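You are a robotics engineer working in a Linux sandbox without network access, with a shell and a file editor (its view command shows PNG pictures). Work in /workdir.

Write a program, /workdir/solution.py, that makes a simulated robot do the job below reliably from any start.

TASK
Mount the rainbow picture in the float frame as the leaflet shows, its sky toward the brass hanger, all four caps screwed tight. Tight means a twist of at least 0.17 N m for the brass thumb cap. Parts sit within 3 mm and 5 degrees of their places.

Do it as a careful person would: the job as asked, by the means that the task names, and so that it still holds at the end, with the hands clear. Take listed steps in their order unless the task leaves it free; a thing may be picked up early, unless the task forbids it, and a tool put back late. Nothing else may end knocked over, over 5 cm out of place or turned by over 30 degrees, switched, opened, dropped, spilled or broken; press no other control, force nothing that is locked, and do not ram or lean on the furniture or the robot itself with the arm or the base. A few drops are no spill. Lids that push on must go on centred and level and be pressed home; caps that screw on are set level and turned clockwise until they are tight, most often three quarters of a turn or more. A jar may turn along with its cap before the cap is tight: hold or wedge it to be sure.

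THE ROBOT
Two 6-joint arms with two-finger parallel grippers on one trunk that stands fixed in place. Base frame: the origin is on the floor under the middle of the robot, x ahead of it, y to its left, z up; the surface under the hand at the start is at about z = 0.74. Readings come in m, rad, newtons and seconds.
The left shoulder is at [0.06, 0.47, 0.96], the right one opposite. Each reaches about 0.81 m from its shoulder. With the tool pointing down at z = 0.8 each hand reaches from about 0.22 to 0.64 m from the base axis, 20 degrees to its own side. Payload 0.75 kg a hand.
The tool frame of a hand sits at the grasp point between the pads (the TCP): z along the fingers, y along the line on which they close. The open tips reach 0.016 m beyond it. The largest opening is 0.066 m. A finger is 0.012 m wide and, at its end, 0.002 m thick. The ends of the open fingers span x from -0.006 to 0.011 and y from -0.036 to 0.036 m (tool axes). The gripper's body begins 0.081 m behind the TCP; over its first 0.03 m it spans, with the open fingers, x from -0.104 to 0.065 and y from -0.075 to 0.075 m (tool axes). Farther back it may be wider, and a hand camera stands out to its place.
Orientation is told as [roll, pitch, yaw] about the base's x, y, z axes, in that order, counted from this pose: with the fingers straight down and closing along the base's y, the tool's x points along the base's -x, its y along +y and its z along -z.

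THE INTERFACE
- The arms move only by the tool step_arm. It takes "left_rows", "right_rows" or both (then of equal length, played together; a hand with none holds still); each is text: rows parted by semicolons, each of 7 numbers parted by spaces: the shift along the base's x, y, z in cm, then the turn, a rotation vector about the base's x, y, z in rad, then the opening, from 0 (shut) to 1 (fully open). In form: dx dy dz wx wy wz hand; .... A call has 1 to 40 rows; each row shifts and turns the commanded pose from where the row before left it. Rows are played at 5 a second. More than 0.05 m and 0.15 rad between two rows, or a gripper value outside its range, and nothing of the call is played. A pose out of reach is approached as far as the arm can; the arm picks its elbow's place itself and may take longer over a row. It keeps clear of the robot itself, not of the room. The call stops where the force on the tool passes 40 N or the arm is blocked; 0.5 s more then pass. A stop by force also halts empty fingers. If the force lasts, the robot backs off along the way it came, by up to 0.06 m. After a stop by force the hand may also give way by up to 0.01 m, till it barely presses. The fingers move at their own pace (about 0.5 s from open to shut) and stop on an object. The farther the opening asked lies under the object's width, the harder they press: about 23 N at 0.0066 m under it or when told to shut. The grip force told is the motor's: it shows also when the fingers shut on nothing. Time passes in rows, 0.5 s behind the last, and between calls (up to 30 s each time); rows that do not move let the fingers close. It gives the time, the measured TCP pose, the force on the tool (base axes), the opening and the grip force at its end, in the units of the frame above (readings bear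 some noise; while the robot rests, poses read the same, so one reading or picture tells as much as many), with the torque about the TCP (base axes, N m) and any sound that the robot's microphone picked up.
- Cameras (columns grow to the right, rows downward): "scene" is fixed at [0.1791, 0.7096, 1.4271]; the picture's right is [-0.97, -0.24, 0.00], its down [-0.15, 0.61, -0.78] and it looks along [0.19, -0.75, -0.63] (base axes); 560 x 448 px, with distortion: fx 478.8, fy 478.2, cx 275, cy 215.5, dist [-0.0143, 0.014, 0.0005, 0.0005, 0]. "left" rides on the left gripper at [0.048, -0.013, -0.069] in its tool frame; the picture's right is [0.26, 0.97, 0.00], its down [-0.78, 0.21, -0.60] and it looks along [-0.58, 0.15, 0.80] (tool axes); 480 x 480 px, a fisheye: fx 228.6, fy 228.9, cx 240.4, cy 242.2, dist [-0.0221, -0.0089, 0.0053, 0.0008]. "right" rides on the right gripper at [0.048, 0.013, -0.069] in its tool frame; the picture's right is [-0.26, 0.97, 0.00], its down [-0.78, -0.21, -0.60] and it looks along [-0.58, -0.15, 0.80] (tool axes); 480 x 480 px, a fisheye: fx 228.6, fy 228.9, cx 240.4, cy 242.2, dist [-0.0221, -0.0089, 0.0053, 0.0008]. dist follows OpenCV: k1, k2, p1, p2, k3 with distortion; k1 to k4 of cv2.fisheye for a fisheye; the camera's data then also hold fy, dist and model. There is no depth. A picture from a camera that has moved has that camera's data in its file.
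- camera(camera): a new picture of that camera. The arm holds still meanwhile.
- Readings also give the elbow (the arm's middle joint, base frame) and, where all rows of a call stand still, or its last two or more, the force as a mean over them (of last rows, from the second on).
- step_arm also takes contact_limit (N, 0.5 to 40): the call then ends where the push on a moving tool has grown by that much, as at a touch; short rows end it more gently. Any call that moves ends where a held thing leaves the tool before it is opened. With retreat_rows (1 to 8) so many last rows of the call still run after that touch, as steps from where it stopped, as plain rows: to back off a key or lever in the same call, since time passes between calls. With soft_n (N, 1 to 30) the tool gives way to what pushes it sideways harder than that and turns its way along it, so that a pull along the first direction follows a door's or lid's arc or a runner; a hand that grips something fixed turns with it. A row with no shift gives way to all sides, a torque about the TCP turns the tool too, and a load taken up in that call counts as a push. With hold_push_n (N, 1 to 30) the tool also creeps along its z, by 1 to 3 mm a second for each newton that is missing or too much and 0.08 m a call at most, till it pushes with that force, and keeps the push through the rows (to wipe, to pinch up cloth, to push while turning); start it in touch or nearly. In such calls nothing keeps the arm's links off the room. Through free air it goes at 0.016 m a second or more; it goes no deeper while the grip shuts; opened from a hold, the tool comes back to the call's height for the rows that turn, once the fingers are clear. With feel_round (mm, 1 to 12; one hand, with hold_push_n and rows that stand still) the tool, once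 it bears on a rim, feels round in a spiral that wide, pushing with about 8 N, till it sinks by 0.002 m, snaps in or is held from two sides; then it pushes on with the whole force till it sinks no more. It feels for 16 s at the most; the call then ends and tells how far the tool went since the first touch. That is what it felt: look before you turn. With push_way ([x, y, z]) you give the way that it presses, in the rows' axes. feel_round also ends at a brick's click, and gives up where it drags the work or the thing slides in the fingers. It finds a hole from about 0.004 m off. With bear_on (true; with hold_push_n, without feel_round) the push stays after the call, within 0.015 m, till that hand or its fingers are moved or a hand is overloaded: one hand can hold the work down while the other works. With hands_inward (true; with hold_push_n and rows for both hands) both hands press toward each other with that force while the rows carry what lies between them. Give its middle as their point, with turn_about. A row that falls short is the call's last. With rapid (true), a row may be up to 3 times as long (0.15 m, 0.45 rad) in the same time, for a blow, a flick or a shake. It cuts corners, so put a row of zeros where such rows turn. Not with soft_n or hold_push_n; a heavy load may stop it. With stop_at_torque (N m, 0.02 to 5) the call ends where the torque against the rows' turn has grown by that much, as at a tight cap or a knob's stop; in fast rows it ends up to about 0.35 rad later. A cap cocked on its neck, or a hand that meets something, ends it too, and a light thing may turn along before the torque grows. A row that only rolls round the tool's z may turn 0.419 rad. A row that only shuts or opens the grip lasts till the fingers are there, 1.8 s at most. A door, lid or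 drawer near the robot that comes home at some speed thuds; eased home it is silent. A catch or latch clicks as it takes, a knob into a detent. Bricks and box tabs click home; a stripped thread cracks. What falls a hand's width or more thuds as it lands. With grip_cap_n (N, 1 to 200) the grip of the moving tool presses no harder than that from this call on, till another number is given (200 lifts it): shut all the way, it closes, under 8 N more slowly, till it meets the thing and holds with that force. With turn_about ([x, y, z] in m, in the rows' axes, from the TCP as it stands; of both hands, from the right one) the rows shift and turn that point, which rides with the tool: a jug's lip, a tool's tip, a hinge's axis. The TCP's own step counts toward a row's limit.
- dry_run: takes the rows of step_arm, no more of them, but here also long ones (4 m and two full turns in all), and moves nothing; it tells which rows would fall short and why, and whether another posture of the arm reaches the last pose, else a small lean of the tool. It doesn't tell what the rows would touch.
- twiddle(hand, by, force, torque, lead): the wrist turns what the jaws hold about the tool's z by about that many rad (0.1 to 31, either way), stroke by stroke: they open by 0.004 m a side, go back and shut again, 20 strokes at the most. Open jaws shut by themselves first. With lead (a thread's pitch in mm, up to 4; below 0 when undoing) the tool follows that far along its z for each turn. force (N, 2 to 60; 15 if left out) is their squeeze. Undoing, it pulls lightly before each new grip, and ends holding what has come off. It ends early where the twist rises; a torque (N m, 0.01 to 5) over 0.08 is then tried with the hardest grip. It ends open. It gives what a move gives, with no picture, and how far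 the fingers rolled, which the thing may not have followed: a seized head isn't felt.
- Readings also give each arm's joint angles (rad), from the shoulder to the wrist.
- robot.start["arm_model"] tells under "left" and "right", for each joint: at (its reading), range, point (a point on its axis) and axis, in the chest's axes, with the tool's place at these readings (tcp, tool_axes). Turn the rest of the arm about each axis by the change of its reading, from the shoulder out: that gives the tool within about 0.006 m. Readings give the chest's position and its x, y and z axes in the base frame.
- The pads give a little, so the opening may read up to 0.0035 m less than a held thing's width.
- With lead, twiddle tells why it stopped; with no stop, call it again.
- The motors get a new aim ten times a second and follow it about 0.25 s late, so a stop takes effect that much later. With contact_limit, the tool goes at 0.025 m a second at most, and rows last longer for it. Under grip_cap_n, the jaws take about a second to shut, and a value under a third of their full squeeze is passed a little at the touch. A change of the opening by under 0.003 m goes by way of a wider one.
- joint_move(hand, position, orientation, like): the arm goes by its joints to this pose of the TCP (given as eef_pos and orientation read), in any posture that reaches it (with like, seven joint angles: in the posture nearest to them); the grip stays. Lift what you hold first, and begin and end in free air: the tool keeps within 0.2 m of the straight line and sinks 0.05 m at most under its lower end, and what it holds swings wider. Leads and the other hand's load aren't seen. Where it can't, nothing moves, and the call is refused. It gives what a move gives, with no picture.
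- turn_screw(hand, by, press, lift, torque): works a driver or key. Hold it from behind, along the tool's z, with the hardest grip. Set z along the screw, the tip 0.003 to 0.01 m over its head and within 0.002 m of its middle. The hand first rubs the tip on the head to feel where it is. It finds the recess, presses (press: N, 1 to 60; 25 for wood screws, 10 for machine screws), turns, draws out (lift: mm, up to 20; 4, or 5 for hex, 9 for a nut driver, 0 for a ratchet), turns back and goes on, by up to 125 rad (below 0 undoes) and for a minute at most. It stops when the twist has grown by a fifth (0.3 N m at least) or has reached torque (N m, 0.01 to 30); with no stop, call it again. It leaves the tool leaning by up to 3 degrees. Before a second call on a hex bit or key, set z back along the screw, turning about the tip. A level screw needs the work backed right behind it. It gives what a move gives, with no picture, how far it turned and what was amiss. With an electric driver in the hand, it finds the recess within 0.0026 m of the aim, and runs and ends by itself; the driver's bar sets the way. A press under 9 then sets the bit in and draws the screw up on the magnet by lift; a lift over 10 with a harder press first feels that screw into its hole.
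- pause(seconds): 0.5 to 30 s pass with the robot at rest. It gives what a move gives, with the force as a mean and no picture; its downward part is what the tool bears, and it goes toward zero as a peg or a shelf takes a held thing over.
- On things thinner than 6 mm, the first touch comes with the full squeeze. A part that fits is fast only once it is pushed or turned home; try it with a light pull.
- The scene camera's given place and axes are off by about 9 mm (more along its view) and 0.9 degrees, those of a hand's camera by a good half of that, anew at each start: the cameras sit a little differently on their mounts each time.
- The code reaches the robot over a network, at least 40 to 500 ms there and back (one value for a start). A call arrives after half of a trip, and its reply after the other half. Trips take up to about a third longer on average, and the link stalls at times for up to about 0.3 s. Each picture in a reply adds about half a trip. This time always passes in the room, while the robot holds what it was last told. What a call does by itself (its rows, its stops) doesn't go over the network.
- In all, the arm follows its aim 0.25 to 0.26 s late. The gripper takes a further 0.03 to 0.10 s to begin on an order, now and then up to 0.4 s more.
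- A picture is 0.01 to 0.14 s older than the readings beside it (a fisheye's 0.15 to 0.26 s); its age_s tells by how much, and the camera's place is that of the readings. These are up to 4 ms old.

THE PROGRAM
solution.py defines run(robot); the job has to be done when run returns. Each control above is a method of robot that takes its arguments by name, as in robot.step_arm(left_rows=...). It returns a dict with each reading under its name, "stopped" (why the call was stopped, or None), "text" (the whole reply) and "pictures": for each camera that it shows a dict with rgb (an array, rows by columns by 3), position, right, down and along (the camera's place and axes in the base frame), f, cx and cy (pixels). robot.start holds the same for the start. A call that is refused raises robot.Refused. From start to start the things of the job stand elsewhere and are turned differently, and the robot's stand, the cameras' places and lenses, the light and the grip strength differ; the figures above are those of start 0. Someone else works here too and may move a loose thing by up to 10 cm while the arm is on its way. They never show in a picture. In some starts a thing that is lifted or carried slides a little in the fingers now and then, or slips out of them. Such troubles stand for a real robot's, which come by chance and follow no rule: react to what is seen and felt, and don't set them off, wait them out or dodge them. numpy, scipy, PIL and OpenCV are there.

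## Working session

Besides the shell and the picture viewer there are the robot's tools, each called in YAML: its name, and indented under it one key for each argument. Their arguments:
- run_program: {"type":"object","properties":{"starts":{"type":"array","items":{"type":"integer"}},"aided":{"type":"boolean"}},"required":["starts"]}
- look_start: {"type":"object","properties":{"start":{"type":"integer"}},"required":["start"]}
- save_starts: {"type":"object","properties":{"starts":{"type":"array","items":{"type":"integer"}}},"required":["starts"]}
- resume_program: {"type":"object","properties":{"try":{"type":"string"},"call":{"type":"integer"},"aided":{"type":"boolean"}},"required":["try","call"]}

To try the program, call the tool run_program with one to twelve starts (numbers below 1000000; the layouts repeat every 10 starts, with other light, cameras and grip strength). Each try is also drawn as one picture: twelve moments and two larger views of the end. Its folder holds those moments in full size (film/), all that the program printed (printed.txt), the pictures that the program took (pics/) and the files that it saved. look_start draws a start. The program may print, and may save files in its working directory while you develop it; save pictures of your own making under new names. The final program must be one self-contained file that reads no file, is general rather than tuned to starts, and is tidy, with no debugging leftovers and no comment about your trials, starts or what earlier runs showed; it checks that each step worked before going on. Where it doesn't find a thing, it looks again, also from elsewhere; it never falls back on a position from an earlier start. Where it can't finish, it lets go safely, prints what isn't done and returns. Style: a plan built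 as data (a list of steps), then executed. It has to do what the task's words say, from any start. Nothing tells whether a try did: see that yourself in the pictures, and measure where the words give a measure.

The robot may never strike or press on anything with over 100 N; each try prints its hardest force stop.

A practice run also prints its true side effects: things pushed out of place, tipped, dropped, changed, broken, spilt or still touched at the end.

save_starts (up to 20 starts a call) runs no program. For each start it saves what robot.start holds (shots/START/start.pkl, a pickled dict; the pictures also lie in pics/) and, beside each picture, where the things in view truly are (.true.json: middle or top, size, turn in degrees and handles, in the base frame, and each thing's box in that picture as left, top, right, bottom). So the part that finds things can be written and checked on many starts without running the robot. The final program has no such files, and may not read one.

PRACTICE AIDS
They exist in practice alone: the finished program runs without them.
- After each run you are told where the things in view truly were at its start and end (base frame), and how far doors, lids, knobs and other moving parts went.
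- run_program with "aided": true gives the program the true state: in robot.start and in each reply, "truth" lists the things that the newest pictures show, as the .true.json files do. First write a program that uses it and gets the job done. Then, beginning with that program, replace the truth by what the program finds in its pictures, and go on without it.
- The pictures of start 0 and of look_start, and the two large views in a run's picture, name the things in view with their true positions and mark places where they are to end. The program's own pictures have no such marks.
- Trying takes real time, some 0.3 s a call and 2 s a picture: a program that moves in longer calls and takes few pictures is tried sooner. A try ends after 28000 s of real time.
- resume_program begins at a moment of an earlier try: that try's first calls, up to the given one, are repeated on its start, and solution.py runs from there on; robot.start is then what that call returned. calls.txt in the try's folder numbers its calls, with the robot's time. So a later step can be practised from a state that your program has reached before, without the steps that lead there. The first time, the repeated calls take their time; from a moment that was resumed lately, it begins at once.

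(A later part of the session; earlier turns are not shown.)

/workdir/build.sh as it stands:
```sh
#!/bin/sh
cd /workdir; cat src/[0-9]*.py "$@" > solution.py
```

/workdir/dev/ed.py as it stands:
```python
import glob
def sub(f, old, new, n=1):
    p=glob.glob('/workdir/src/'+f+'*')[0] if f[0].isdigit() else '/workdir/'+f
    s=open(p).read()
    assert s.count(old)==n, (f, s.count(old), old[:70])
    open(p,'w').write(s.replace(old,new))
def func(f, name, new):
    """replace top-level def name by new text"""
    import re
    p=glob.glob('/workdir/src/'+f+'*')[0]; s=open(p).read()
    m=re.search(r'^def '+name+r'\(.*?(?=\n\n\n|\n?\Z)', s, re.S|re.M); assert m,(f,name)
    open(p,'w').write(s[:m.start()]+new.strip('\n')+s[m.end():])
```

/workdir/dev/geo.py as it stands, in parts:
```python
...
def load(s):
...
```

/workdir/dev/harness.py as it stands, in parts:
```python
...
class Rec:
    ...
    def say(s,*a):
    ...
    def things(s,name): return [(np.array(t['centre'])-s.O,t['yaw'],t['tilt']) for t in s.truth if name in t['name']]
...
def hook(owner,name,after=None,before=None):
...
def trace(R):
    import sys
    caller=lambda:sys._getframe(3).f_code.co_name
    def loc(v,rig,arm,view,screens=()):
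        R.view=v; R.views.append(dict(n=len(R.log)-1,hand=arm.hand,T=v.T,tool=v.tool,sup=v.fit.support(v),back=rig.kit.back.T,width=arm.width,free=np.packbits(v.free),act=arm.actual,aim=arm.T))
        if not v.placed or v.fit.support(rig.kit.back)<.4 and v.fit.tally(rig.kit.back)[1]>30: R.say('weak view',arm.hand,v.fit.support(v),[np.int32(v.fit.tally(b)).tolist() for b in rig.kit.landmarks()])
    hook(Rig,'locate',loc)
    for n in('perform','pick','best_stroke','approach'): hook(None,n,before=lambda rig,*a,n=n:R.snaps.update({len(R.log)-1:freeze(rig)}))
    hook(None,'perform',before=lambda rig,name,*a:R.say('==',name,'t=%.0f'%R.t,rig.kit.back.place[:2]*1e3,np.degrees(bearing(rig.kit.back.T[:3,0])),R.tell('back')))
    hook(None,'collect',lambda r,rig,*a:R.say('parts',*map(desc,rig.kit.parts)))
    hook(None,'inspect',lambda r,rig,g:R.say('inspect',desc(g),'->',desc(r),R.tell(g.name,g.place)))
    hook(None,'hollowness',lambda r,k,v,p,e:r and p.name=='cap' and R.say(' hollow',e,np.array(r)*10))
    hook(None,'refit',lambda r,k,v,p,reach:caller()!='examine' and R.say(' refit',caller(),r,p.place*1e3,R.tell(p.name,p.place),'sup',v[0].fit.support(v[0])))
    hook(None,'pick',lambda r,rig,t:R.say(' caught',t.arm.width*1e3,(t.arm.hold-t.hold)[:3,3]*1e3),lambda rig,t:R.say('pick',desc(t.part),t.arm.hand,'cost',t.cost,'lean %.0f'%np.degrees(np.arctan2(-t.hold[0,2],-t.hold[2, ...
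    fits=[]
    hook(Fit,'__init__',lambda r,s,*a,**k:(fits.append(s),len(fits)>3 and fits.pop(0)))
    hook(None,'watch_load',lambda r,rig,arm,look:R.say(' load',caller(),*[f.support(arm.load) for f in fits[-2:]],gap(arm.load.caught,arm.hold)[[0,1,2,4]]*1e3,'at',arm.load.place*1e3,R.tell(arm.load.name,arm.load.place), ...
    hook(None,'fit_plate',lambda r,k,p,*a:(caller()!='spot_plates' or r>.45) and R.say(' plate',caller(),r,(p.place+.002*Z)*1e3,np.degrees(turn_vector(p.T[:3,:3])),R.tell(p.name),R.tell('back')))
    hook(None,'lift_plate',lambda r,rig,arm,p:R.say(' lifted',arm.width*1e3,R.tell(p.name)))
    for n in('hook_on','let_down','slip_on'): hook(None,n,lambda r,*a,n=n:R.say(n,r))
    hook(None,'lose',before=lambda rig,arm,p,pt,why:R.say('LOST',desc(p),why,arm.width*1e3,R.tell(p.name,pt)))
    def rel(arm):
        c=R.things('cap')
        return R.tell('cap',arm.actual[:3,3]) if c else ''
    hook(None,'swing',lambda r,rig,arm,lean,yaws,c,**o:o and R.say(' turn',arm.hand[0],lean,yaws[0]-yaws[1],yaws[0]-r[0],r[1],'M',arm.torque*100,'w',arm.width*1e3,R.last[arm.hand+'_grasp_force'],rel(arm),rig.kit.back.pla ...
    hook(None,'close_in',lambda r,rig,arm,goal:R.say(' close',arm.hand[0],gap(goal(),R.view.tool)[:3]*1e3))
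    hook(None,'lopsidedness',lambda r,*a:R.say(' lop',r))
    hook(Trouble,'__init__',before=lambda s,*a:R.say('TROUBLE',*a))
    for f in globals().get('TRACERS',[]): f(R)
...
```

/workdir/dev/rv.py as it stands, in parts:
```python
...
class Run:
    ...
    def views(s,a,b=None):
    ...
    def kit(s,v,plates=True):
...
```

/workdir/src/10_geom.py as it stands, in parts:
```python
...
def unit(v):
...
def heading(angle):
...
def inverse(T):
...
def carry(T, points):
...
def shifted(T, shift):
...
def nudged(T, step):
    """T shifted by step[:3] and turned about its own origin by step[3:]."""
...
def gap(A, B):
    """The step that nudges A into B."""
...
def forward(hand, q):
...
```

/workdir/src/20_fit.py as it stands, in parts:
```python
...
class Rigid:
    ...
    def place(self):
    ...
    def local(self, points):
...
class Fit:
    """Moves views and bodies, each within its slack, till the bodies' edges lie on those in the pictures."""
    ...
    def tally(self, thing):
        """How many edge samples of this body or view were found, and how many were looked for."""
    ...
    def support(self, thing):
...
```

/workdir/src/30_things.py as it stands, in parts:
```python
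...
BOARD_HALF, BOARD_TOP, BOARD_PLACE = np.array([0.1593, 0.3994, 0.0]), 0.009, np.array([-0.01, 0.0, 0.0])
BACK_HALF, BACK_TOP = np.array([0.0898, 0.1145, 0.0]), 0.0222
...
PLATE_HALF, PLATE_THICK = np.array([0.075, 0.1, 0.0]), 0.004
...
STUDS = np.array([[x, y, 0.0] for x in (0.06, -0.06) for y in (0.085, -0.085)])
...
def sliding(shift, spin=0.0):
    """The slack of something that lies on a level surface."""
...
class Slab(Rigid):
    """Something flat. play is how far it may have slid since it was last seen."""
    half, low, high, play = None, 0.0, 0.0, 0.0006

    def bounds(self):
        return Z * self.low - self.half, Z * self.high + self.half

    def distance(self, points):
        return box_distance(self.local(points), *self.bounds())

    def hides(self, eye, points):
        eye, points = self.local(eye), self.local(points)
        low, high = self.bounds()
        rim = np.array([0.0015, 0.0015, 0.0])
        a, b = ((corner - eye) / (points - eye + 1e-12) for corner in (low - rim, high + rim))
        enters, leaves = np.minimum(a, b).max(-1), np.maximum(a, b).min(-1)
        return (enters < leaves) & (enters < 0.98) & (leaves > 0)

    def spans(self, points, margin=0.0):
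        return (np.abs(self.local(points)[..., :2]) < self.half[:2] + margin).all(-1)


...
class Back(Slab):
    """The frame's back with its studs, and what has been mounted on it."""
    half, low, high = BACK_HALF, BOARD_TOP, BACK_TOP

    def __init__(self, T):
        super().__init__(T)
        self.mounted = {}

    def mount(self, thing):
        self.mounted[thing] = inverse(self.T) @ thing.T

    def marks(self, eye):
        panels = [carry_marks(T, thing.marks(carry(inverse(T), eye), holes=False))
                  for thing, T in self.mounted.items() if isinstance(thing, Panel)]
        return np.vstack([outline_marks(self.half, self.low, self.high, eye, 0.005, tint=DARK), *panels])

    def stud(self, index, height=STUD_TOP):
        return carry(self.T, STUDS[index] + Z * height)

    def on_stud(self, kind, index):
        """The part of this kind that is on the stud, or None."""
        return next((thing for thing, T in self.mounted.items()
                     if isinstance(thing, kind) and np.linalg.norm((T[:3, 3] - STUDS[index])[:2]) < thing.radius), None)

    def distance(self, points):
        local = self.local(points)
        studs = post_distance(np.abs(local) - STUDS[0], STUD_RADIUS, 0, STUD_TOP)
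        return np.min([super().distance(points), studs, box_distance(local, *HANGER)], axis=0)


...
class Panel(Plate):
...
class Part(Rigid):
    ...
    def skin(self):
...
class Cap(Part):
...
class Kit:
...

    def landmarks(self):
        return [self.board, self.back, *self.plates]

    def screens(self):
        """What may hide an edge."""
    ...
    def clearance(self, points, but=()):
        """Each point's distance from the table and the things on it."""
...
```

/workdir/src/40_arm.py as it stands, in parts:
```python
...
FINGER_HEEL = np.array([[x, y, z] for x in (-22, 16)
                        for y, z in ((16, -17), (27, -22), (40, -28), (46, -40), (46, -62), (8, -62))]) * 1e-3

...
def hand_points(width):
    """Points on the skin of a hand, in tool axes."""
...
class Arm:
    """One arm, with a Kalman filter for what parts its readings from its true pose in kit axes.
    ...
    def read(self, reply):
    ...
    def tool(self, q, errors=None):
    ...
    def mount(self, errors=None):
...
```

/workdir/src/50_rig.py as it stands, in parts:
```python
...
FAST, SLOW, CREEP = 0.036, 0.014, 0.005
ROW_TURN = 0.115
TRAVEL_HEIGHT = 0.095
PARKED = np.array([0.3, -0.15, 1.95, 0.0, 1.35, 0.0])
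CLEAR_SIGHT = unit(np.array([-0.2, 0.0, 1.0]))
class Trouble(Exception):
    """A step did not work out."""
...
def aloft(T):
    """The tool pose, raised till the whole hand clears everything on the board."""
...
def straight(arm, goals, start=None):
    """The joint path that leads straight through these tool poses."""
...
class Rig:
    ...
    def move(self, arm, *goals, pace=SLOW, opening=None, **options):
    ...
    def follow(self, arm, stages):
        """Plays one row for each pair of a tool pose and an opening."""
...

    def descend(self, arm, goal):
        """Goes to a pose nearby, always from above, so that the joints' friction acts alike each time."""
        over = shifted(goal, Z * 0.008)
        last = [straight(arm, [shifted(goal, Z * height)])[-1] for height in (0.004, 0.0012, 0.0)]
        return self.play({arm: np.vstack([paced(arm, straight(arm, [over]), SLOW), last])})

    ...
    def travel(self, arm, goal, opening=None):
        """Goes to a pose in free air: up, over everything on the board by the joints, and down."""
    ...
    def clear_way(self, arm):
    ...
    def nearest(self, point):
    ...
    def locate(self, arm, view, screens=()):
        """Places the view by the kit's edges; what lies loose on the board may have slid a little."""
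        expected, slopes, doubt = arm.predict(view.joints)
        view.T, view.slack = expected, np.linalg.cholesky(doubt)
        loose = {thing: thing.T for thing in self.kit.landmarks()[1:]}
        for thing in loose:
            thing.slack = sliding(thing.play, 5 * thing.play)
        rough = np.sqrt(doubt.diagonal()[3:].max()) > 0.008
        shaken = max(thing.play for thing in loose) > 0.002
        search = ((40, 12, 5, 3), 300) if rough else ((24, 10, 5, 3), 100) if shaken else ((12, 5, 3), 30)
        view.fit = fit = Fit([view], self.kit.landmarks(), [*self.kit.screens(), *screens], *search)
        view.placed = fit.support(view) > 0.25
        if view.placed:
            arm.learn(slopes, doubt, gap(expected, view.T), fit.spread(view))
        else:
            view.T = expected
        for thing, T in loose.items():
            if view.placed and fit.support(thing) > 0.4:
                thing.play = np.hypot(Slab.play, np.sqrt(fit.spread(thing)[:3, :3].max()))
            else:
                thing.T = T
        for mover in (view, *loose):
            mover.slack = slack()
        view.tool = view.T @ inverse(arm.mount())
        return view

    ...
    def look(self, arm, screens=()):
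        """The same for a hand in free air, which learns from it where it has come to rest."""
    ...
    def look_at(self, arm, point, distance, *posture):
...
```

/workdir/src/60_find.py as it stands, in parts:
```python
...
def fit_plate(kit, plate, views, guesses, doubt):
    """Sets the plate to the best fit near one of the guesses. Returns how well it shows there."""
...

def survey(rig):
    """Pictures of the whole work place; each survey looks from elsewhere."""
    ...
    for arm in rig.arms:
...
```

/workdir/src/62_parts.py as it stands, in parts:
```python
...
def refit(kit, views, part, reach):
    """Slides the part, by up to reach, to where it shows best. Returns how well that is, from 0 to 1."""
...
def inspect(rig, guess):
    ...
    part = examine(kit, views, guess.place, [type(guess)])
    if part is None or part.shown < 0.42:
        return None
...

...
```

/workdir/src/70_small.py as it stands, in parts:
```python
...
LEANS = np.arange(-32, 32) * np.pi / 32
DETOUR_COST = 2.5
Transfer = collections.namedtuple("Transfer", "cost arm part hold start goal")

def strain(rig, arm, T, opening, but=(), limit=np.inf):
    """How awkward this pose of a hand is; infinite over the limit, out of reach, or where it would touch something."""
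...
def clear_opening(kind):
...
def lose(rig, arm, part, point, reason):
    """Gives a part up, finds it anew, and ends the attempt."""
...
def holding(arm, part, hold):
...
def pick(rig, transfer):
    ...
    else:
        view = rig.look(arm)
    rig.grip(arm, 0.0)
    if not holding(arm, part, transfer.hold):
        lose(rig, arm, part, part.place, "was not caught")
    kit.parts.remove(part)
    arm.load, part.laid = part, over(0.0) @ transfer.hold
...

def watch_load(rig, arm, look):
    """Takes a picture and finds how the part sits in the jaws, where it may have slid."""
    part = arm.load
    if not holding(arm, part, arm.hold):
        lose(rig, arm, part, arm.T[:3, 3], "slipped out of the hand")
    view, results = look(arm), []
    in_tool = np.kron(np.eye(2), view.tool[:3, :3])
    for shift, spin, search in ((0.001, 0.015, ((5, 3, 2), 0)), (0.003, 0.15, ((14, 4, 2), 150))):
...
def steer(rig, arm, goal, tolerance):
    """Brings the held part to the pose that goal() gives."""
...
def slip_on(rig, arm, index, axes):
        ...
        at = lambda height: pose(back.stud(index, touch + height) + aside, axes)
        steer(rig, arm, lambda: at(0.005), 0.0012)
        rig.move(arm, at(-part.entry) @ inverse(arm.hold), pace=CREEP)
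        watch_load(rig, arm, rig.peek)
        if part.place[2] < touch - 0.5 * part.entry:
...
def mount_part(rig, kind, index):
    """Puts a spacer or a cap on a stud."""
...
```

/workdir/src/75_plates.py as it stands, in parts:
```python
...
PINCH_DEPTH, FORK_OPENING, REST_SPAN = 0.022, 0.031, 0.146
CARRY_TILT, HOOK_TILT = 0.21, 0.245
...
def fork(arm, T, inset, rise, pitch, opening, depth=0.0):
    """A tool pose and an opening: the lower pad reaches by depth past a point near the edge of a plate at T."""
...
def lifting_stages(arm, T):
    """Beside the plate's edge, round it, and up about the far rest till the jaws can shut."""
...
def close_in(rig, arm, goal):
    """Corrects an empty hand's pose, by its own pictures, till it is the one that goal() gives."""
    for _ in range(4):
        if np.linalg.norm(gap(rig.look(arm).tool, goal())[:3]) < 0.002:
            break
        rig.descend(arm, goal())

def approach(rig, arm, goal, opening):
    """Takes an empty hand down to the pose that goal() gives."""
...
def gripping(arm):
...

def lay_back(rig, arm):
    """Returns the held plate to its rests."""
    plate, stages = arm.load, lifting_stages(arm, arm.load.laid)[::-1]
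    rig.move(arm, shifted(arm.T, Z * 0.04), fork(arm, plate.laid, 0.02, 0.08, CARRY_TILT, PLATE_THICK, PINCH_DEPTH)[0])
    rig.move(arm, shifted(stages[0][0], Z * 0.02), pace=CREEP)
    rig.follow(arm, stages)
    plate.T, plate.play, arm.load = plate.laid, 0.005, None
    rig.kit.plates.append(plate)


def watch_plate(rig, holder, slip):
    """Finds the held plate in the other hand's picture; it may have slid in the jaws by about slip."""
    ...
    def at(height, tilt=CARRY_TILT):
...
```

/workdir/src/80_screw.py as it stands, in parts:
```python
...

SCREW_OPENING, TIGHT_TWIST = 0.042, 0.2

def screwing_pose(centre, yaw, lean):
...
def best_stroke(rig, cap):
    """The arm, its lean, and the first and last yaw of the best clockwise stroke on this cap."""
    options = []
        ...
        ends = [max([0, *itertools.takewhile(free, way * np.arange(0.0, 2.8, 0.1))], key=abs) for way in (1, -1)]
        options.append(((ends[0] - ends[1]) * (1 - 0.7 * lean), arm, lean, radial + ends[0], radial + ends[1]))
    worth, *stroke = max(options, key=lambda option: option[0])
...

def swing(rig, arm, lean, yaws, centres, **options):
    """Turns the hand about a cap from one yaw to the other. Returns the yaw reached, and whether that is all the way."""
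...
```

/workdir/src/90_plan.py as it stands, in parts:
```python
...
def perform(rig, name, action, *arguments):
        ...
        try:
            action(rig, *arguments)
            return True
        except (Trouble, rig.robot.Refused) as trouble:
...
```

View /workdir/dev/a.png

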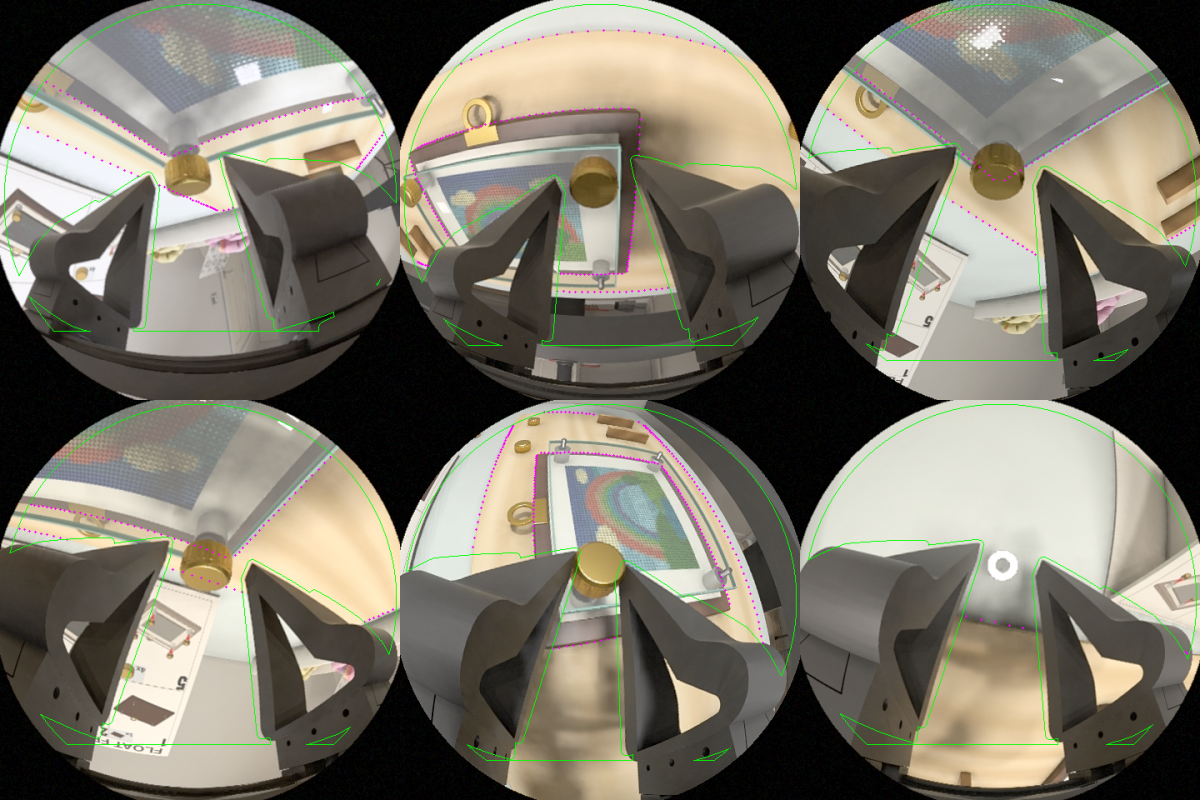

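```bash
cd /workdir/dev && python - <<'E'
from ed import *
sub('40',"(40, -28), (46, -40), (46, -62), (8, -62))","(36, -29), (40, -40), (40, -62), (8, -62))")
E
cat > trk.py <<'E'
from rv import *
rng=np.random.default_rng(int(sys.argv[1])); res=collections.defaultdict(list)
for s in sys.argv[2:]:
    r=Run('011_start'+s); L=[int(l.split()[0]) for l in open(r.d+'/out.txt') if ' close ' in l]; n0=[int(l.split()[0]) for l in open(r.d+'/out.txt') if '== screw' in l][0]
    for n in [n for n in L if n>n0][::3]:
        v=r.views(n)[-1]
        if v.rec['sup']<.6: continue
        k=r.kit(v,False); k.back.mount(Panel(shifted(k.back.T,Z*BACK_TOP))); B,T=k.back.T,v.T; i=np.argmin([np.linalg.norm(k.back.stud(i)-v.tool[:3,3]) for i in range(4)]); ref=carry(inverse(T),k.back.stud(i))
        for d in (0,.004,.008,.014):
            B1=nudged(B,np.r_[heading(rng.uniform(0,7))*d,0,0,rng.normal()*d*3]); T1=nudged(T,rng.normal(size=6)*Arm.UNMODELLED)
            for play,search in ((.003,((24,10,5,3),100)),(.005,((40,12,5,3),300)),(.01,((40,12,5,3),300)),(.01,((56,24,10,5,3),400))):
                k.back.T,k.back.slack=B1,sliding(play,4*play); v.T,v.slack=T1,np.diag(Arm.UNMODELLED*1.2); t=time.time()
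                f=Fit([v],k.landmarks(),k.screens(),*search); res[d,play,search].append((np.linalg.norm(v.local(k.back.stud(i))-ref)*1e3,f.support(k.back),time.time()-t))
for key,a in res.items():
    a=np.array(a); bad=a[:,0]>2; print(key,len(a),'bad',bad.sum(),'med %.1f'%np.median(a[:,0]),'good sup min %.2f'%a[~bad,1].min(),'bad sup',np.sort(a[bad,1])[-4:],'t %.2f'%a[:,2].mean())
E
export OMP_NUM_THREADS=1; (python trk.py 1 50 54 55 > o0.txt &); python trk.py 2 51 56 57 59; sleep 5; cat o0.txt
```

```text
Traceback (most recent call last):
  File "/workdir/dev/trk.py", line 6, in <module>
    v=r.views(n)[-1]
      ~~~~~~~~~~^^^^
IndexError: list index out of range
Traceback (most recent call last):
  File "/workdir/dev/trk.py", line 6, in <module>
    v=r.views(n)[-1]
      ~~~~~~~~~~^^^^
IndexError: list index out of range
```

```bash
cd /workdir/dev && sed -i 's/v=r.views(n)\[-1\]/v=r.views(n-1,n)[-1]/' trk.py && export OMP_NUM_THREADS=1; (python trk.py 1 50 54 55 > o0.txt &); python trk.py 2 51 56 57 59; sleep 15; cat o0.txt
```

```text
(0, 0.003, ((24, 10, 5, 3), 100)) 52 bad 2 med 0.9 good sup min 0.57 bad sup [0.59 0.61] t 0.02
(0, 0.005, ((40, 12, 5, 3), 300)) 52 bad 2 med 1.0 good sup min 0.57 bad sup [0.59 0.61] t 0.03
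(0, 0.01, ((40, 12, 5, 3), 300)) 52 bad 2 med 1.0 good sup min 0.57 bad sup [0.59 0.61] t 0.03
(0, 0.01, ((56, 24, 10, 5, 3), 400)) 52 bad 2 med 1.0 good sup min 0.57 bad sup [0.59 0.61] t 0.04
(0.004, 0.003, ((24, 10, 5, 3), 100)) 52 bad 0 med 1.0 good sup min 0.57 bad sup [] t 0.02
(0.004, 0.005, ((40, 12, 5, 3), 300)) 52 bad 0 med 1.0 good sup min 0.57 bad sup [] t 0.03
(0.004, 0.01, ((40, 12, 5, 3), 300)) 52 bad 0 med 1.0 good sup min 0.57 bad sup [] t 0.03
(0.004, 0.01, ((56, 24, 10, 5, 3), 400)) 52 bad 0 med 1.0 good sup min 0.57 bad sup [] t 0.04
(0.008, 0.003, ((24, 10, 5, 3), 100)) 52 bad 5 med 1.0 good sup min 0.53 bad sup [0.57 0.6  0.69 0.7 ] t 0.02
(0.008, 0.005, ((40, 12, 5, 3), 300)) 52 bad 3 med 1.0 good sup min 0.54 bad sup [0.61 0.69 0.71] t 0.03
(0.008, 0.01, ((40, 12, 5, 3), 300)) 52 bad 3 med 1.0 good sup min 0.54 bad sup [0.61 0.69 0.71] t 0.03
(0.008, 0.01, ((56, 24, 10, 5, 3), 400)) 52 bad 3 med 1.0 good sup min 0.54 bad sup [0.61 0.69 0.71] t 0.04
(0.014, 0.003, ((24, 10, 5, 3), 100)) 52 bad 20 med 1.4 good sup min 0.56 bad sup [0.55 0.56 0.57 0.57] t 0.02
(0.014, 0.005, ((40, 12, 5, 3), 300)) 52 bad 2 med 1.1 good sup min 0.52 bad sup [0.23 0.54] t 0.03
(0.014, 0.01, ((40, 12, 5, 3), 300)) 52 bad 0 med 1.0 good sup min 0.53 bad sup [] t 0.03
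(0.014, 0.01, ((56, 24, 10, 5, 3), 400)) 52 bad 0 med 1.0 good sup min 0.52 bad sup [] t 0.04
(0, 0.003, ((24, 10, 5, 3), 100)) 53 bad 4 med 0.6 good sup min 0.53 bad sup [0.62 0.66 0.67 0.7 ] t 0.02
(0, 0.005, ((40, 12, 5, 3), 300)) 53 bad 4 med 0.6 good sup min 0.52 bad sup [0.62 0.65 0.67 0.7 ] t 0.03
(0, 0.01, ((40, 12, 5, 3), 300)) 53 bad 4 med 0.6 good sup min 0.53 bad sup [0.62 0.65 0.67 0.7 ] t 0.03
(0, 0.01, ((56, 24, 10, 5, 3), 400)) 53 bad 4 med 0.6 good sup min 0.53 bad sup [0.62 0.65 0.67 0.7 ] t 0.04
(0.004, 0.003, ((24, 10, 5, 3), 100)) 53 bad 7 med 0.6 good sup min 0.55 bad sup [0.66 0.66 0.68 0.7 ] t 0.02
(0.004, 0.005, ((40, 12, 5, 3), 300)) 53 bad 7 med 0.6 good sup min 0.55 bad sup [0.66 0.66 0.68 0.7 ] t 0.03
(0.004, 0.01, ((40, 12, 5, 3), 300)) 53 bad 7 med 0.6 good sup min 0.55 bad sup [0.66 0.66 0.68 0.7 ] t 0.03
(0.004, 0.01, ((56, 24, 10, 5, 3), 400)) 53 bad 7 med 0.6 good sup min 0.55 bad sup [0.66 0.66 0.68 0.7 ] t 0.04
(0.008, 0.003, ((24, 10, 5, 3), 100)) 53 bad 6 med 0.7 good sup min 0.54 bad sup [0.65 0.65 0.66 0.66] t 0.02
(0.008, 0.005, ((40, 12, 5, 3), 300)) 53 bad 5 med 0.7 good sup min 0.54 bad sup [0.65 0.65 0.66 0.67] t 0.03
(0.008, 0.01, ((40, 12, 5, 3), 300)) 53 bad 5 med 0.6 good sup min 0.54 bad sup [0.65 0.66 0.66 0.68] t 0.03
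(0.008, 0.01, ((56, 24, 10, 5, 3), 400)) 53 bad 5 med 0.6 good sup min 0.54 bad sup [0.65 0.66 0.66 0.67] t 0.04
(0.014, 0.003, ((24, 10, 5, 3), 100)) 53 bad 24 med 1.6 good sup min 0.49 bad sup [0.63 0.65 0.66 0.66] t 0.02
(0.014, 0.005, ((40, 12, 5, 3), 300)) 53 bad 7 med 0.7 good sup min 0.56 bad sup [0.66 0.66 0.67 0.69] t 0.03
(0.014, 0.01, ((40, 12, 5, 3), 300)) 53 bad 7 med 0.6 good sup min 0.55 bad sup [0.66 0.66 0.67 0.68] t 0.03
(0.014, 0.01, ((56, 24, 10, 5, 3), 400)) 53 bad 8 med 0.6 good sup min 0.55 bad sup [0.66 0.66 0.67 0.68] t 0.04
```

```bash
cd /workdir && cat > /tmp/p1.py <<'E'
import sys; sys.path.insert(0,'/workdir/dev')
from ed import *
# ---- loose things
sub('30','''    """Something flat. play is how far it may have slid since it was last seen."""
    half, low, high, play = None, 0.0, 0.0, 0.0006
''','''    """Something flat. Since it was last seen it may have slid by play, and so many pictures have missed it."""
    half, low, high, play, misses = None, 0.0, 0.0, 0.0006, 0
''')
sub('30','''    half, low, high = BACK_HALF, BOARD_TOP, BACK_TOP
''','''    name, half, low, high = "frame", BACK_HALF, BOARD_TOP, BACK_TOP
''')
sub('30','''    def landmarks(self):
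        return [self.board, self.back, *self.plates]
''','''    def loose(self):
        """The large things that may slide on the board."""
        return [self.back, *self.plates]

    def landmarks(self):
        return [self.board, *self.loose()]
''')
sub('50','''        loose = {thing: thing.T for thing in self.kit.landmarks()[1:]}
        for thing in loose:
            thing.slack = sliding(thing.play, 5 * thing.play)
        rough = np.sqrt(doubt.diagonal()[3:].max()) > 0.008
        shaken = max(thing.play for thing in loose) > 0.002
        search = ((40, 12, 5, 3), 300) if rough else ((24, 10, 5, 3), 100) if shaken else ((12, 5, 3), 30)
        view.fit = fit = Fit([view], self.kit.landmarks(), [*self.kit.screens(), *screens], *search)
        view.placed = fit.support(view) > 0.25
''','''        loose = {thing: thing.T for thing in self.kit.loose()}
        while True:
            view.T = expected
            for thing, T in loose.items():
                thing.T, thing.slack = T, sliding(thing.play, 5 * thing.play)
            rough = np.sqrt(doubt.diagonal()[3:].max()) > 0.008 or max(thing.play for thing in loose) > 0.002
            search = ((40, 12, 5, 3), 300) if rough else ((12, 5, 3), 30)
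            view.fit = fit = Fit([view], self.kit.landmarks(), [*self.kit.screens(), *screens], *search)
            faint = [thing for thing in loose if fit.tally(thing)[1] > 50 and fit.support(thing) < 0.4]
            if all(thing.play >= SHOVE for thing in faint):
                break
            for thing in faint:
                thing.play = SHOVE
        view.placed = fit.support(view) > 0.25
''')
sub('50','''        view.T, view.slack = expected, np.linalg.cholesky(doubt)
''','''        view.slack = np.linalg.cholesky(doubt)
''')
sub('50','''                thing.play = np.hypot(Slab.play, np.sqrt(fit.spread(thing)[:3, :3].max()))
            else:
                thing.T = T
''','''                thing.play, thing.misses = np.hypot(Slab.play, np.sqrt(fit.spread(thing)[:3, :3].max())), 0
            else:
                thing.T, thing.misses = T, thing.misses + (thing in faint and fit.support(thing) < 0.22)
''')
sub('50','''TRAVEL_HEIGHT = 0.095
''','''TRAVEL_HEIGHT, SHOVE = 0.095, 0.008
''')
sub('50','''    def descend(self, arm, goal):
        """Goes to a pose nearby, always from above, so that the joints' friction acts alike each time."""
        over = shifted(goal, Z * 0.008)
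        last = [straight(arm, [shifted(goal, Z * height)])[-1] for height in (0.004, 0.0012, 0.0)]
''','''    def descend(self, arm, goal, up=Z):
        """Goes to a pose nearby, always from above, so that the joints' friction acts alike each time."""
        over = shifted(goal, up * 0.008)
        last = [straight(arm, [shifted(goal, up * height)])[-1] for height in (0.004, 0.0012, 0.0)]
''')
sub('60','''def survey(rig):''','''def check_in_place(kit):
    for thing in kit.loose():
        if thing.misses > 2:
            raise Trouble(f"the {thing.name} is no longer in its place")


def find_strays(rig):
    """Looks round about for the frame or a plate that no longer shows in its place."""
    steps = np.linspace(-0.1, 0.1, 9)
    for thing in rig.kit.loose():
        if thing.misses:
            arm, before = rig.nearest(thing.place), thing.T
            rig.clear_way(arm)
            views = [rig.look_at(arm, thing.place, 0.24, twist) for twist in (-0.7, 0.7)]
            guesses = [shifted(before, (x, y, 0)) for x in steps for y in steps]
            if thing.misses and fit_plate(rig.kit, thing, views, guesses, sliding(0.015, 0.15)) < 0.45:
                thing.T = before
                raise Trouble(f"the {thing.name} was not found")
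            thing.play, thing.misses = 0.003, 0


def survey(rig):''')
sub('62','part is None or part.shown < 0.42:','part is None or part.shown < np.clip(0.84 - guess.shown, 0.3, 0.42):')
# ---- pick
func('70','pick','''
def way_out(rig, transfer):
    """The way up, straight if that is free, along which the hand and the part keep clear of everything."""
    arm, part, T = transfer.arm, transfer.part, transfer.start @ inverse(transfer.hold)
    points = np.vstack([carry(T, hand_points(clear_opening(part))), part.skin()])
    rises = np.arange(0.006, HOVER, 0.002)[:, None, None]
    ways = [Z + heading(angle) * slant for slant in (0.5, 1.0) for angle in np.arange(8) * np.pi / 4]
    ways = [way for way in ways if strain(rig, arm, shifted(T, way * HOVER), clear_opening(part), [part]) < transfer.cost + 1]
    return max([Z, *ways], key=lambda way: min(0.003, rig.kit.clearance(points + way * rises, [part]).min()))


def pick(rig, transfer):
    """Closes in on the part picture by picture, and takes it."""
    kit, arm, part = rig.kit, transfer.arm, transfer.part
    grip, up = inverse(part.T) @ transfer.start @ inverse(transfer.hold), way_out(rig, transfer)
    over = lambda height: shifted(part.T, up * height) @ grip
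    rig.clear_way(arm)
    rig.travel(arm, shifted(over(HOVER), Z * 0.032), clear_opening(part))
    for height in (HOVER, 0.0, 0.0, 0.0, 0.0):
        view, before = rig.look(arm), part.T
        steep = unit(view.place - part.place)[2] > 0.55
        if refit(kit, [view], part, 0.005 if height else 0.0025) < (0.25 if steep else 0.12):
            lose(rig, arm, part, part.place, "was no longer in its place")
        part.T = part.T if steep else before
        if np.linalg.norm(gap(view.tool, over(0.0))[:3]) < 0.0016:
            break
        rig.descend(arm, over(height), Z if height else up)
    else:
        view = rig.look(arm)
    rig.grip(arm, 0.0)
    if up is not Z:
        rig.move(arm, over(HOVER))
    if not holding(arm, part, transfer.hold):
        lose(rig, arm, part, part.place, "was not caught")
    kit.parts.remove(part)
    arm.load, part.laid = part, over(0.0) @ transfer.hold
    arm.hold = part.caught = pose((inverse(view.tool) @ part.T)[:3, 3] * (1, 0, 1), transfer.hold[:3, :3])
''')
sub('70','DETOUR_COST = 2.5\n','DETOUR_COST, HOVER = 2.5, 0.028\n')
sub('70','''    part = arm.load
    if not holding(arm, part, arm.hold):
        lose(rig, arm, part, arm.T[:3, 3], "slipped out of the hand")
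    view, results = look(arm), []
''','''    check_load(rig, arm)
    part, view, results = arm.load, look(arm), []
''')
sub('70','''def watch_load(''','''def check_load(rig, arm):
    if not holding(arm, arm.load, arm.hold):
        lose(rig, arm, arm.load, arm.T[:3, 3], "slipped out of the hand")


def watch_load(''')
sub('70','''    part = arm.load
    goals = [part.laid,''','''    check_load(rig, arm)
    part = arm.load
    goals = [part.laid,''')
sub('70','''        steer(rig, arm, lambda: at(0.005), 0.0012)
''','''        steer(rig, arm, lambda: at(0.005), 0.0012)
        check_in_place(rig.kit)
''')
# ---- plates
sub('75','''        if np.linalg.norm(gap(rig.look(arm).tool, goal())[:3]) < 0.002:
            break
''','''        view = rig.look(arm)
        check_in_place(rig.kit)
        if np.linalg.norm(gap(view.tool, goal())[:3]) < 0.002:
            break
''')
func('75','lay_back','''
def lay_back(rig, arm):
    """Returns the held plate to its rests; it has to be looked for anew."""
    plate, stages = arm.load, lifting_stages(arm, arm.load.laid)[::-1]
    if gripping(arm):
        rig.move(arm, shifted(arm.T, Z * 0.04), fork(arm, plate.laid, 0.02, 0.08, CARRY_TILT, PLATE_THICK, PINCH_DEPTH)[0])
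        rig.move(arm, shifted(stages[0][0], Z * 0.02), pace=CREEP)
        rig.follow(arm, stages)
    plate.T, plate.play, plate.misses, arm.load = plate.laid, SHOVE, 1, None
    rig.kit.plates.append(plate)
''')
sub('90','''            action(rig, *arguments)
''','''            find_strays(rig)
            action(rig, *arguments)
''')
# ---- screwing
p='/workdir/src/80_screw.py'; s=open(p).read(); s=s[:s.index('def swing(')].replace('SCREW_OPENING, TIGHT_TWIST = 0.042, 0.2','SCREW_OPENING, TIGHT_TWIST, SHORT_STROKE = 0.042, 0.17, 0.72')
s+='''class Screwing:
    """A hand at work on the cap of one stud. Its yaw falls as it turns the cap clockwise."""

    def __init__(self, rig, index):
        self.rig, self.index, self.back, self.cap = rig, index, rig.kit.back, rig.kit.back.on_stud(Cap, index)
        self.arm, self.lean, self.middle, self.sweep = best_stroke(rig, self.cap)
        self.yaw = None

    def pose(self, yaw):
        height = np.interp(self.cap.turned, (0, Cap.thread), (Cap.rest, Cap.seat))
        return screwing_pose(self.back.stud(self.index, height), yaw, self.lean)

    def swing(self, yaw, *shifts):
        """Turns the hand about the cap to this yaw, going over from the first shift to the second."""
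        stages = zip(np.linspace(self.yaw, yaw, 16), np.linspace(*shifts, 16))
        self.rig.move(self.arm, *[shifted(self.pose(yaw), shift) for yaw, shift in stages][1:], pace=FAST)
        self.yaw = yaw

    def surround(self, yaw):
        """Brings the open jaws round the cap at this yaw."""
        if self.yaw is None:
            self.rig.clear_way(self.arm)
            approach(self.rig, self.arm, lambda: self.pose(yaw), SCREW_OPENING)
            self.yaw = yaw
        else:
            self.swing(yaw, Z * 0.004, 0.0)
            close_in(self.rig, self.arm, lambda: self.pose(yaw))

    @contextlib.contextmanager
    def gripped(self, yaw):
        """Holds the cap, from this yaw on, for one stroke, which may shove the frame."""
        self.surround(yaw)
        self.rig.grip(self.arm, 0.0)
        self.back.play = SHOVE
        if not holding(self.arm, Cap, pose()):
            del self.back.mounted[self.cap]
            lose(self.rig, self.arm, self.cap, self.back.stud(self.index), "was not caught on its stud")
        yield
        self.rig.grip(self.arm, SCREW_OPENING)

    def run_down(self):
        """Turns the cap down its thread in long strokes, each of which draws the frame a little toward its place."""
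        count = int(np.ceil((Cap.thread - self.cap.turned) / self.sweep - 0.01))
        for left in range(count, 0, -1):
            stroke = (Cap.thread - self.cap.turned) / left
            with self.gripped(self.middle + stroke / 2):
                homeward = np.clip(STUDS[self.index] - self.back.stud(self.index, 0.0), -0.0015, 0.0015)
                self.swing(self.yaw - stroke, 0.0, homeward + Z * (Cap.seat - Cap.rest) * stroke / Cap.thread)
                self.cap.turned += stroke

    def twists(self):
        """Makes a short stroke in three pushes, and gives the twist that the wrist tells after each."""
        for yaws in self.yaw - np.arange(1, 7).reshape(3, 2) * SHORT_STROKE / 6:
            whole = self.rig.follow(self.arm, [(self.pose(yaw), self.arm.opening) for yaw in yaws])
            self.yaw = yaws[-1]
            yield -self.arm.torque @ forward(self.arm.hand, self.arm.reading)[:3, 2] / np.cos(self.lean)
            if not whole or self.arm.width < 2 * Cap.radius - 0.003:
                break

    def tighten(self):
        """Returns whether the cap has stood the twist in three strokes, beyond what empty jaws feel.

        The pads slip on a tight cap and shove it aside, so the strokes are short and come from all sides.
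        """
        self.surround(self.middle + SHORT_STROKE / 2)
        friction, stood = np.mean(list(self.twists())), 0
        spread = max(0.0, self.sweep - SHORT_STROKE) * (0.2 if self.lean else 0.48)
        for stroke in range(10):
            with self.gripped(self.middle + SHORT_STROKE / 2 - spread * np.sin(2.2 * stroke)):
                stood += max(self.twists()) - friction > TIGHT_TWIST
            self.rig.look(self.arm)
            if stood == 3:
                break
        return stood == 3


def screw_cap(rig, index):
    """Puts a cap on a stud and screws it tight."""
    mount_part(rig, Cap, index)
    screwing = Screwing(rig, index)
    screwing.run_down()
    if not screwing.tighten():
        print("A cap is screwed down, but the fingers slip on it before the full twist is felt.")
    rig.move(screwing.arm, aloft(screwing.arm.T))
'''
open(p,'w').write(s)
sub('80','"""The arm, its lean, and the first and last yaw of the best clockwise stroke on this cap."""','"""The arm, its lean, the middle yaw and the sweep of the best stroke on this cap."""')
sub('80','arm, lean, radial + ends[0], radial + ends[1]))','arm, lean, radial + np.mean(ends), ends[0] - ends[1]))')
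# ---- harness
s=open('/workdir/dev/harness.py').read(); a=s.index("    hook(None,'swing'"); b=s.index("    hook(None,'close_in'")
s=s[:a]+'''    def rely(s): return min(R.things('cap'),key=lambda t:np.linalg.norm(t[0]-s.back.stud(s.index)))[1]-R.things('back')[0][1] if R.things('cap') and R.things('back') else 0
    dl=lambda s:int((s.cap.__dict__.setdefault('y0',rely(s))-rely(s)+180)%360-180)
    hook(Screwing,'__init__',lambda r,s,*a:R.say('screwing',s.arm.hand,s.lean,s.sweep,dl(s)))
    hook(Screwing,'swing',lambda r,s,*a:s.arm.opening==0 and R.say(' turn',dl(s),'M',s.arm.torque*100,'w',s.arm.width*1e3,R.last[s.arm.hand+'_grasp_force'],rel(s.arm),s.back.place[:2]*1e3))
    tw0=Screwing.twists
    def tw(s):
        o=[(t,dl(s),s.arm.width*1e3) for t in tw0(s)]; R.say(' air' if s.arm.opening else ' twist',*['%d/%.0f/%.1f'%(d,t*100,w) for t,d,w in o],rel(s.arm)); return [t for t,*_ in o]
    Screwing.twists=tw
    hook(Screwing,'tighten',lambda r,s:R.say('tight',r,dl(s),'F',R.last[s.arm.hand+'_grasp_force']))
    hook(None,'way_out',lambda r,*a:r is not Z and R.say(' way',r*10))
'''+s[b:]
open('/workdir/dev/harness.py','w').write(s)
E
python /tmp/p1.py && ./build.sh dev/harness.py && cat dev/oracle.py | cut -c1-240
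```

```text
# dry run of the whole plan with perception replaced by an oracle
from fake import *
import lib
G=lib.__dict__
from lay import LAY
def go(n):
    O,things=LAY[n]; bot=FakeBot(n)
    def ff(rig):
        for a in rig.arms: a.base=pose(-O); a.mount_known=True
        for k,p in zip((Panel,Pane),REST_PLACES): q=k(pose(p)); rig.kit.known[k]=q; rig.kit.plates.append(q)
        print(' survey views',len(survey(rig)),len(survey(rig)))
        for nm,c,y,ti,_ in things:
            k=Spacer if 'spacer' in nm else Cap if 'cap' in nm else None
            if k:
                c=c.copy(); c[2]=rig.kit.floor(c)+(k.radius if ti>45 else k.height/2); rig.kit.parts.append(k(pose(c,turn(Z*np.radians(y+90*FLIP))@turn(Y*np.pi/2) if ti>45 else None)))
    def loc(s,arm,v,screens=()): v.placed=True; v.tool=v.T@inverse(arm.mount()); return v
    def pk(rig,t):
        f=lambda T:(np.degrees(np.arccos(-(T@inverse(t.hold))[2,2].round(6))).round().item(),round(float(t.arm.room(T@inverse(t.hold))),2))
        print('  ',t.part.name,np.int32(t.part.place[:2]*1e3),'L'*int(t.part.lying),t.arm.hand,'cost %.2f'%t.cost,'lean %.0f'%np.degrees(np.arctan2(-t.hold[0,2],-t.hold[2,2])),f(t.start),f(t.goal),np.int32(t.goal[:3,3]*1e3)); pick0(rig,t)
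    def fp(kit,plate,views,guesses,doubt): plate.T=guesses[0]; return 1
    def wl(rig,arm,look): arm.load.T=look(arm).tool@arm.hold
    Rig.locate=loc; G.update(lopsidedness=lambda*a:0,refit=lambda*a:1,holding=lambda*a:True,gripping=lambda*a:True,pick=pk,fit_plate=fp,watch_load=wl)
    PLAN[0]=('ff',ff); t=time.time(); print('layout',n); run(bot); print(' sim',round(bot.r['time']),'cpu',round(time.time()-t),flush=True)
pick0=pick; FLIP=1
for n in sys.argv[1:]:
    FLIP=-1 if n[0]=='-' else 1; go(abs(int(n)))
```

```bash
cd /workdir/dev && python - <<'E'
from ed import *
sub('80','''        if not holding(self.arm, Cap, pose()):
            del self.back.mounted[self.cap]
            lose(self.rig, self.arm, self.cap, self.back.stud(self.index), "was not caught on its stud")
''','''        if not holding(self.arm, Cap, pose()):
            if self.cap.turned > 2 * np.pi:
                raise Trouble("the jaws missed a cap")
            del self.back.mounted[self.cap]
            lose(self.rig, self.arm, self.cap, self.back.stud(self.index), "was not caught on its stud")
''')
sub('dev/oracle.py',"np.int32(t.goal[:3,3]*1e3)); pick0","np.int32(t.goal[:3,3]*1e3),way_out(rig,t)); pick0")
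E
export OMP_NUM_THREADS=1; (timeout 500 python oracle.py 5 8 > o0.txt 2>&1 &); timeout 500 python oracle.py 0 9 2>&1 | cut -c1-150; sleep 20; cut -c1-150 o0.txt
```

```text
layout 0
 survey views 12 12
   spacer [-40 398]  left cost 0.00 lean -0 (0.0, 0.37) (0.0, 0.42) [-135   60   18] [0. 0. 1.]
   spacer [-76 378]  left cost 0.94 lean -17 (17.0, 0.24) (17.0, 0.23) [-135    0   18] [0.71 0.71 1.  ]
   spacer [172 193]  left cost 0.17 lean -17 (17.0, 0.22) (17.0, 0.24) [60 85 57] [0. 0. 1.]
   spacer [-135   60]  right cost 0.00 lean -0 (0.0, 0.39) (0.0, 0.45) [ 60 -85  57] [0. 0. 1.]
   spacer [ 96 295]  left cost 0.00 lean -0 (0.0, 0.45) (0.0, 0.44) [-60  85  57] [0. 0. 1.]
   spacer [-135    0]  right cost 0.00 lean -0 (0.0, 0.54) (0.0, 0.69) [-60 -85  57] [0. 0. 1.]
   cap [176  67]  left cost 1.63 lean -34 (34.0, 0.08) (34.0, 0.28) [-135   60   16] [0. 0. 1.]
   cap [-135   60]  left cost 0.02 lean -6 (6.0, 0.39) (6.0, 0.22) [60 85 59] [0. 0. 1.]
A cap is screwed down, but the fingers slip on it before the full twist is felt.
   cap [ 232 -304]  right cost 2.90 lean -11 (11.0, 0.25) (11.0, 0.32) [ 60 -85  59] [0. 0. 1.]
A cap is screwed down, but the fingers slip on it before the full twist is felt.
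   cap [ 112 -159]  right cost 0.00 lean -0 (0.0, 0.37) (0.0, 0.23) [-60  85  59] [0. 0. 1.]
A cap is screwed down, but the fingers slip on it before the full twist is felt.
   cap [ 104 -294]  right cost 0.00 lean -0 (0.0, 0.54) (0.0, 0.7) [-60 -85  59] [0. 0. 1.]
A cap is screwed down, but the fingers slip on it before the full twist is felt.
The picture is mounted.
 sim 1477 cpu 119
layout 9
 survey views 12 12
   spacer [141 185]  left cost 0.08 lean -11 (11.0, 0.22) (11.0, 0.24) [60 85 57] [0. 0. 1.]
   spacer [-12 157]  right cost 0.63 lean -28 (28.0, 0.17) (28.0, 0.25) [ 60 -85  57] [0. 0. 1.]
   spacer [ 82 250]  left cost 0.00 lean -0 (0.0, 0.42) (0.0, 0.44) [-60  85  57] [0. 0. 1.]
   spacer [173 338] L left cost 1.62 lean -51 (39.0, 0.09) (51.0, 0.25) [-60 -85  57] [0. 0. 1.]
   cap [-141  -12]  left cost 0.02 lean -6 (6.0, 0.22) (6.0, 0.22) [60 85 59] [0. 0. 1.]
A cap is screwed down, but the fingers slip on it before the full twist is felt.
   cap [-128  -82]  right cost 0.00 lean -0 (0.0, 0.51) (0.0, 0.45) [ 60 -85  59] [0. 0. 1.]
A cap is screwed down, but the fingers slip on it before the full twist is felt.
   cap [-119 -129]  right cost 0.00 lean -0 (0.0, 0.44) (0.0, 0.23) [-60  85  59] [0. 0. 1.]
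A cap is screwed down, but the fingers slip on it before the full twist is felt.
   cap [ -26 -390]  right cost 0.00 lean -0 (0.0, 0.35) (0.0, 0.7) [-60 -85  59] [0. 0. 1.]
A cap is screwed down, but the fingers slip on it before the full twist is felt.
The picture is mounted.
 sim 1400 cpu 120
layout 5
 survey views 12 12
   spacer [-68 385]  left cost 0.07 lean -6 (6.0, 0.37) (6.0, 0.3) [-135   60   18] [0. 0. 1.]
   spacer [189 237]  left cost 1.01 lean -28 (28.0, 0.17) (28.0, 0.24) [60 85 57] [0. 0. 1.]
   spacer [-135   60]  right cost 0.00 lean -0 (0.0, 0.31) (0.0, 0.29) [ 60 -85  57] [0. 0. 1.]
   spacer [147 360]  left cost 0.02 lean -0 (0.0, 0.21) (0.0, 0.33) [-60  85  57] [0. 0. 1.]
   spacer [128 422] L left cost 1.87 lean -56 (34.0, 0.12) (56.0, 0.19) [-60 -85  57] [0. 0. 1.]
   cap [-163 -198]  right cost 0.60 lean -28 (28.0, 0.64) (28.0, 0.18) [60 85 59] [0. 0. 1.]
A cap is screwed down, but the fingers slip on it before the full twist is felt.
   cap [  60 -327]  right cost 0.00 lean -0 (0.0, 0.55) (0.0, 0.29) [ 60 -85  59] [0. 0. 1.]
A cap is screwed down, but the fingers slip on it before the full twist is felt.
   cap [  -9 -392]  right cost 0.08 lean -11 (11.0, 0.66) (11.0, 0.24) [-60  85  59] [0. 0. 1.]
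A cap is screwed down, but the fingers slip on it before the full twist is felt.
   cap [  56 -146]  right cost 0.00 lean -0 (0.0, 0.36) (0.0, 0.61) [-60 -85  59] [0. 0. 1.]
A cap is screwed down, but the fingers slip on it before the full twist is felt.
The picture is mounted.
 sim 1489 cpu 107
layout 8
 survey views 12 12
   spacer [ 88 158]  left cost 0.54 lean -28 (28.0, 0.24) (28.0, 0.2) [60 85 57] [0. 0. 1.]
   spacer [-150   47]  right cost 0.08 lean -11 (11.0, 0.23) (11.0, 0.24) [ 60 -85  57] [0. 0. 1.]
   spacer [ 31 370]  left cost 0.04 lean -6 (6.0, 0.38) (6.0, 0.21) [-60  85  57] [0. 0. 1.]
   spacer [-36 421] L left cost 2.38 lean -56 (34.0, 0.46) (56.0, 0.14) [-60 -85  57] [0. 0. 1.]
   cap [166 -94]  right cost 2.17 lean -34 (34.0, 0.09) (34.0, 0.21) [-135   60   16] [0. 0. 1.]
   cap [-135   60]  left cost 0.52 lean -28 (28.0, 0.24) (28.0, 0.21) [60 85 59] [0. 0. 1.]
A cap is screwed down, but the fingers slip on it before the full twist is felt.
   cap [  27 -144]  right cost 0.08 lean -11 (11.0, 0.25) (11.0, 0.24) [ 60 -85  59] [0. 0. 1.]
A cap is screwed down, but the fingers slip on it before the full twist is felt.
   cap [  42 -219]  right cost 0.17 lean -17 (17.0, 0.22) (17.0, 0.24) [-60  85  59] [0. 0. 1.]
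A cap is screwed down, but the fingers slip on it before the full twist is felt.
   cap [  33 -290]  right cost 0.00 lean -0 (0.0, 0.46) (0.0, 0.5) [-60 -85  59] [0. 0. 1.]
A cap is screwed down, but the fingers slip on it before the full twist is felt.
The picture is mounted.
 sim 1588 cpu 94
```

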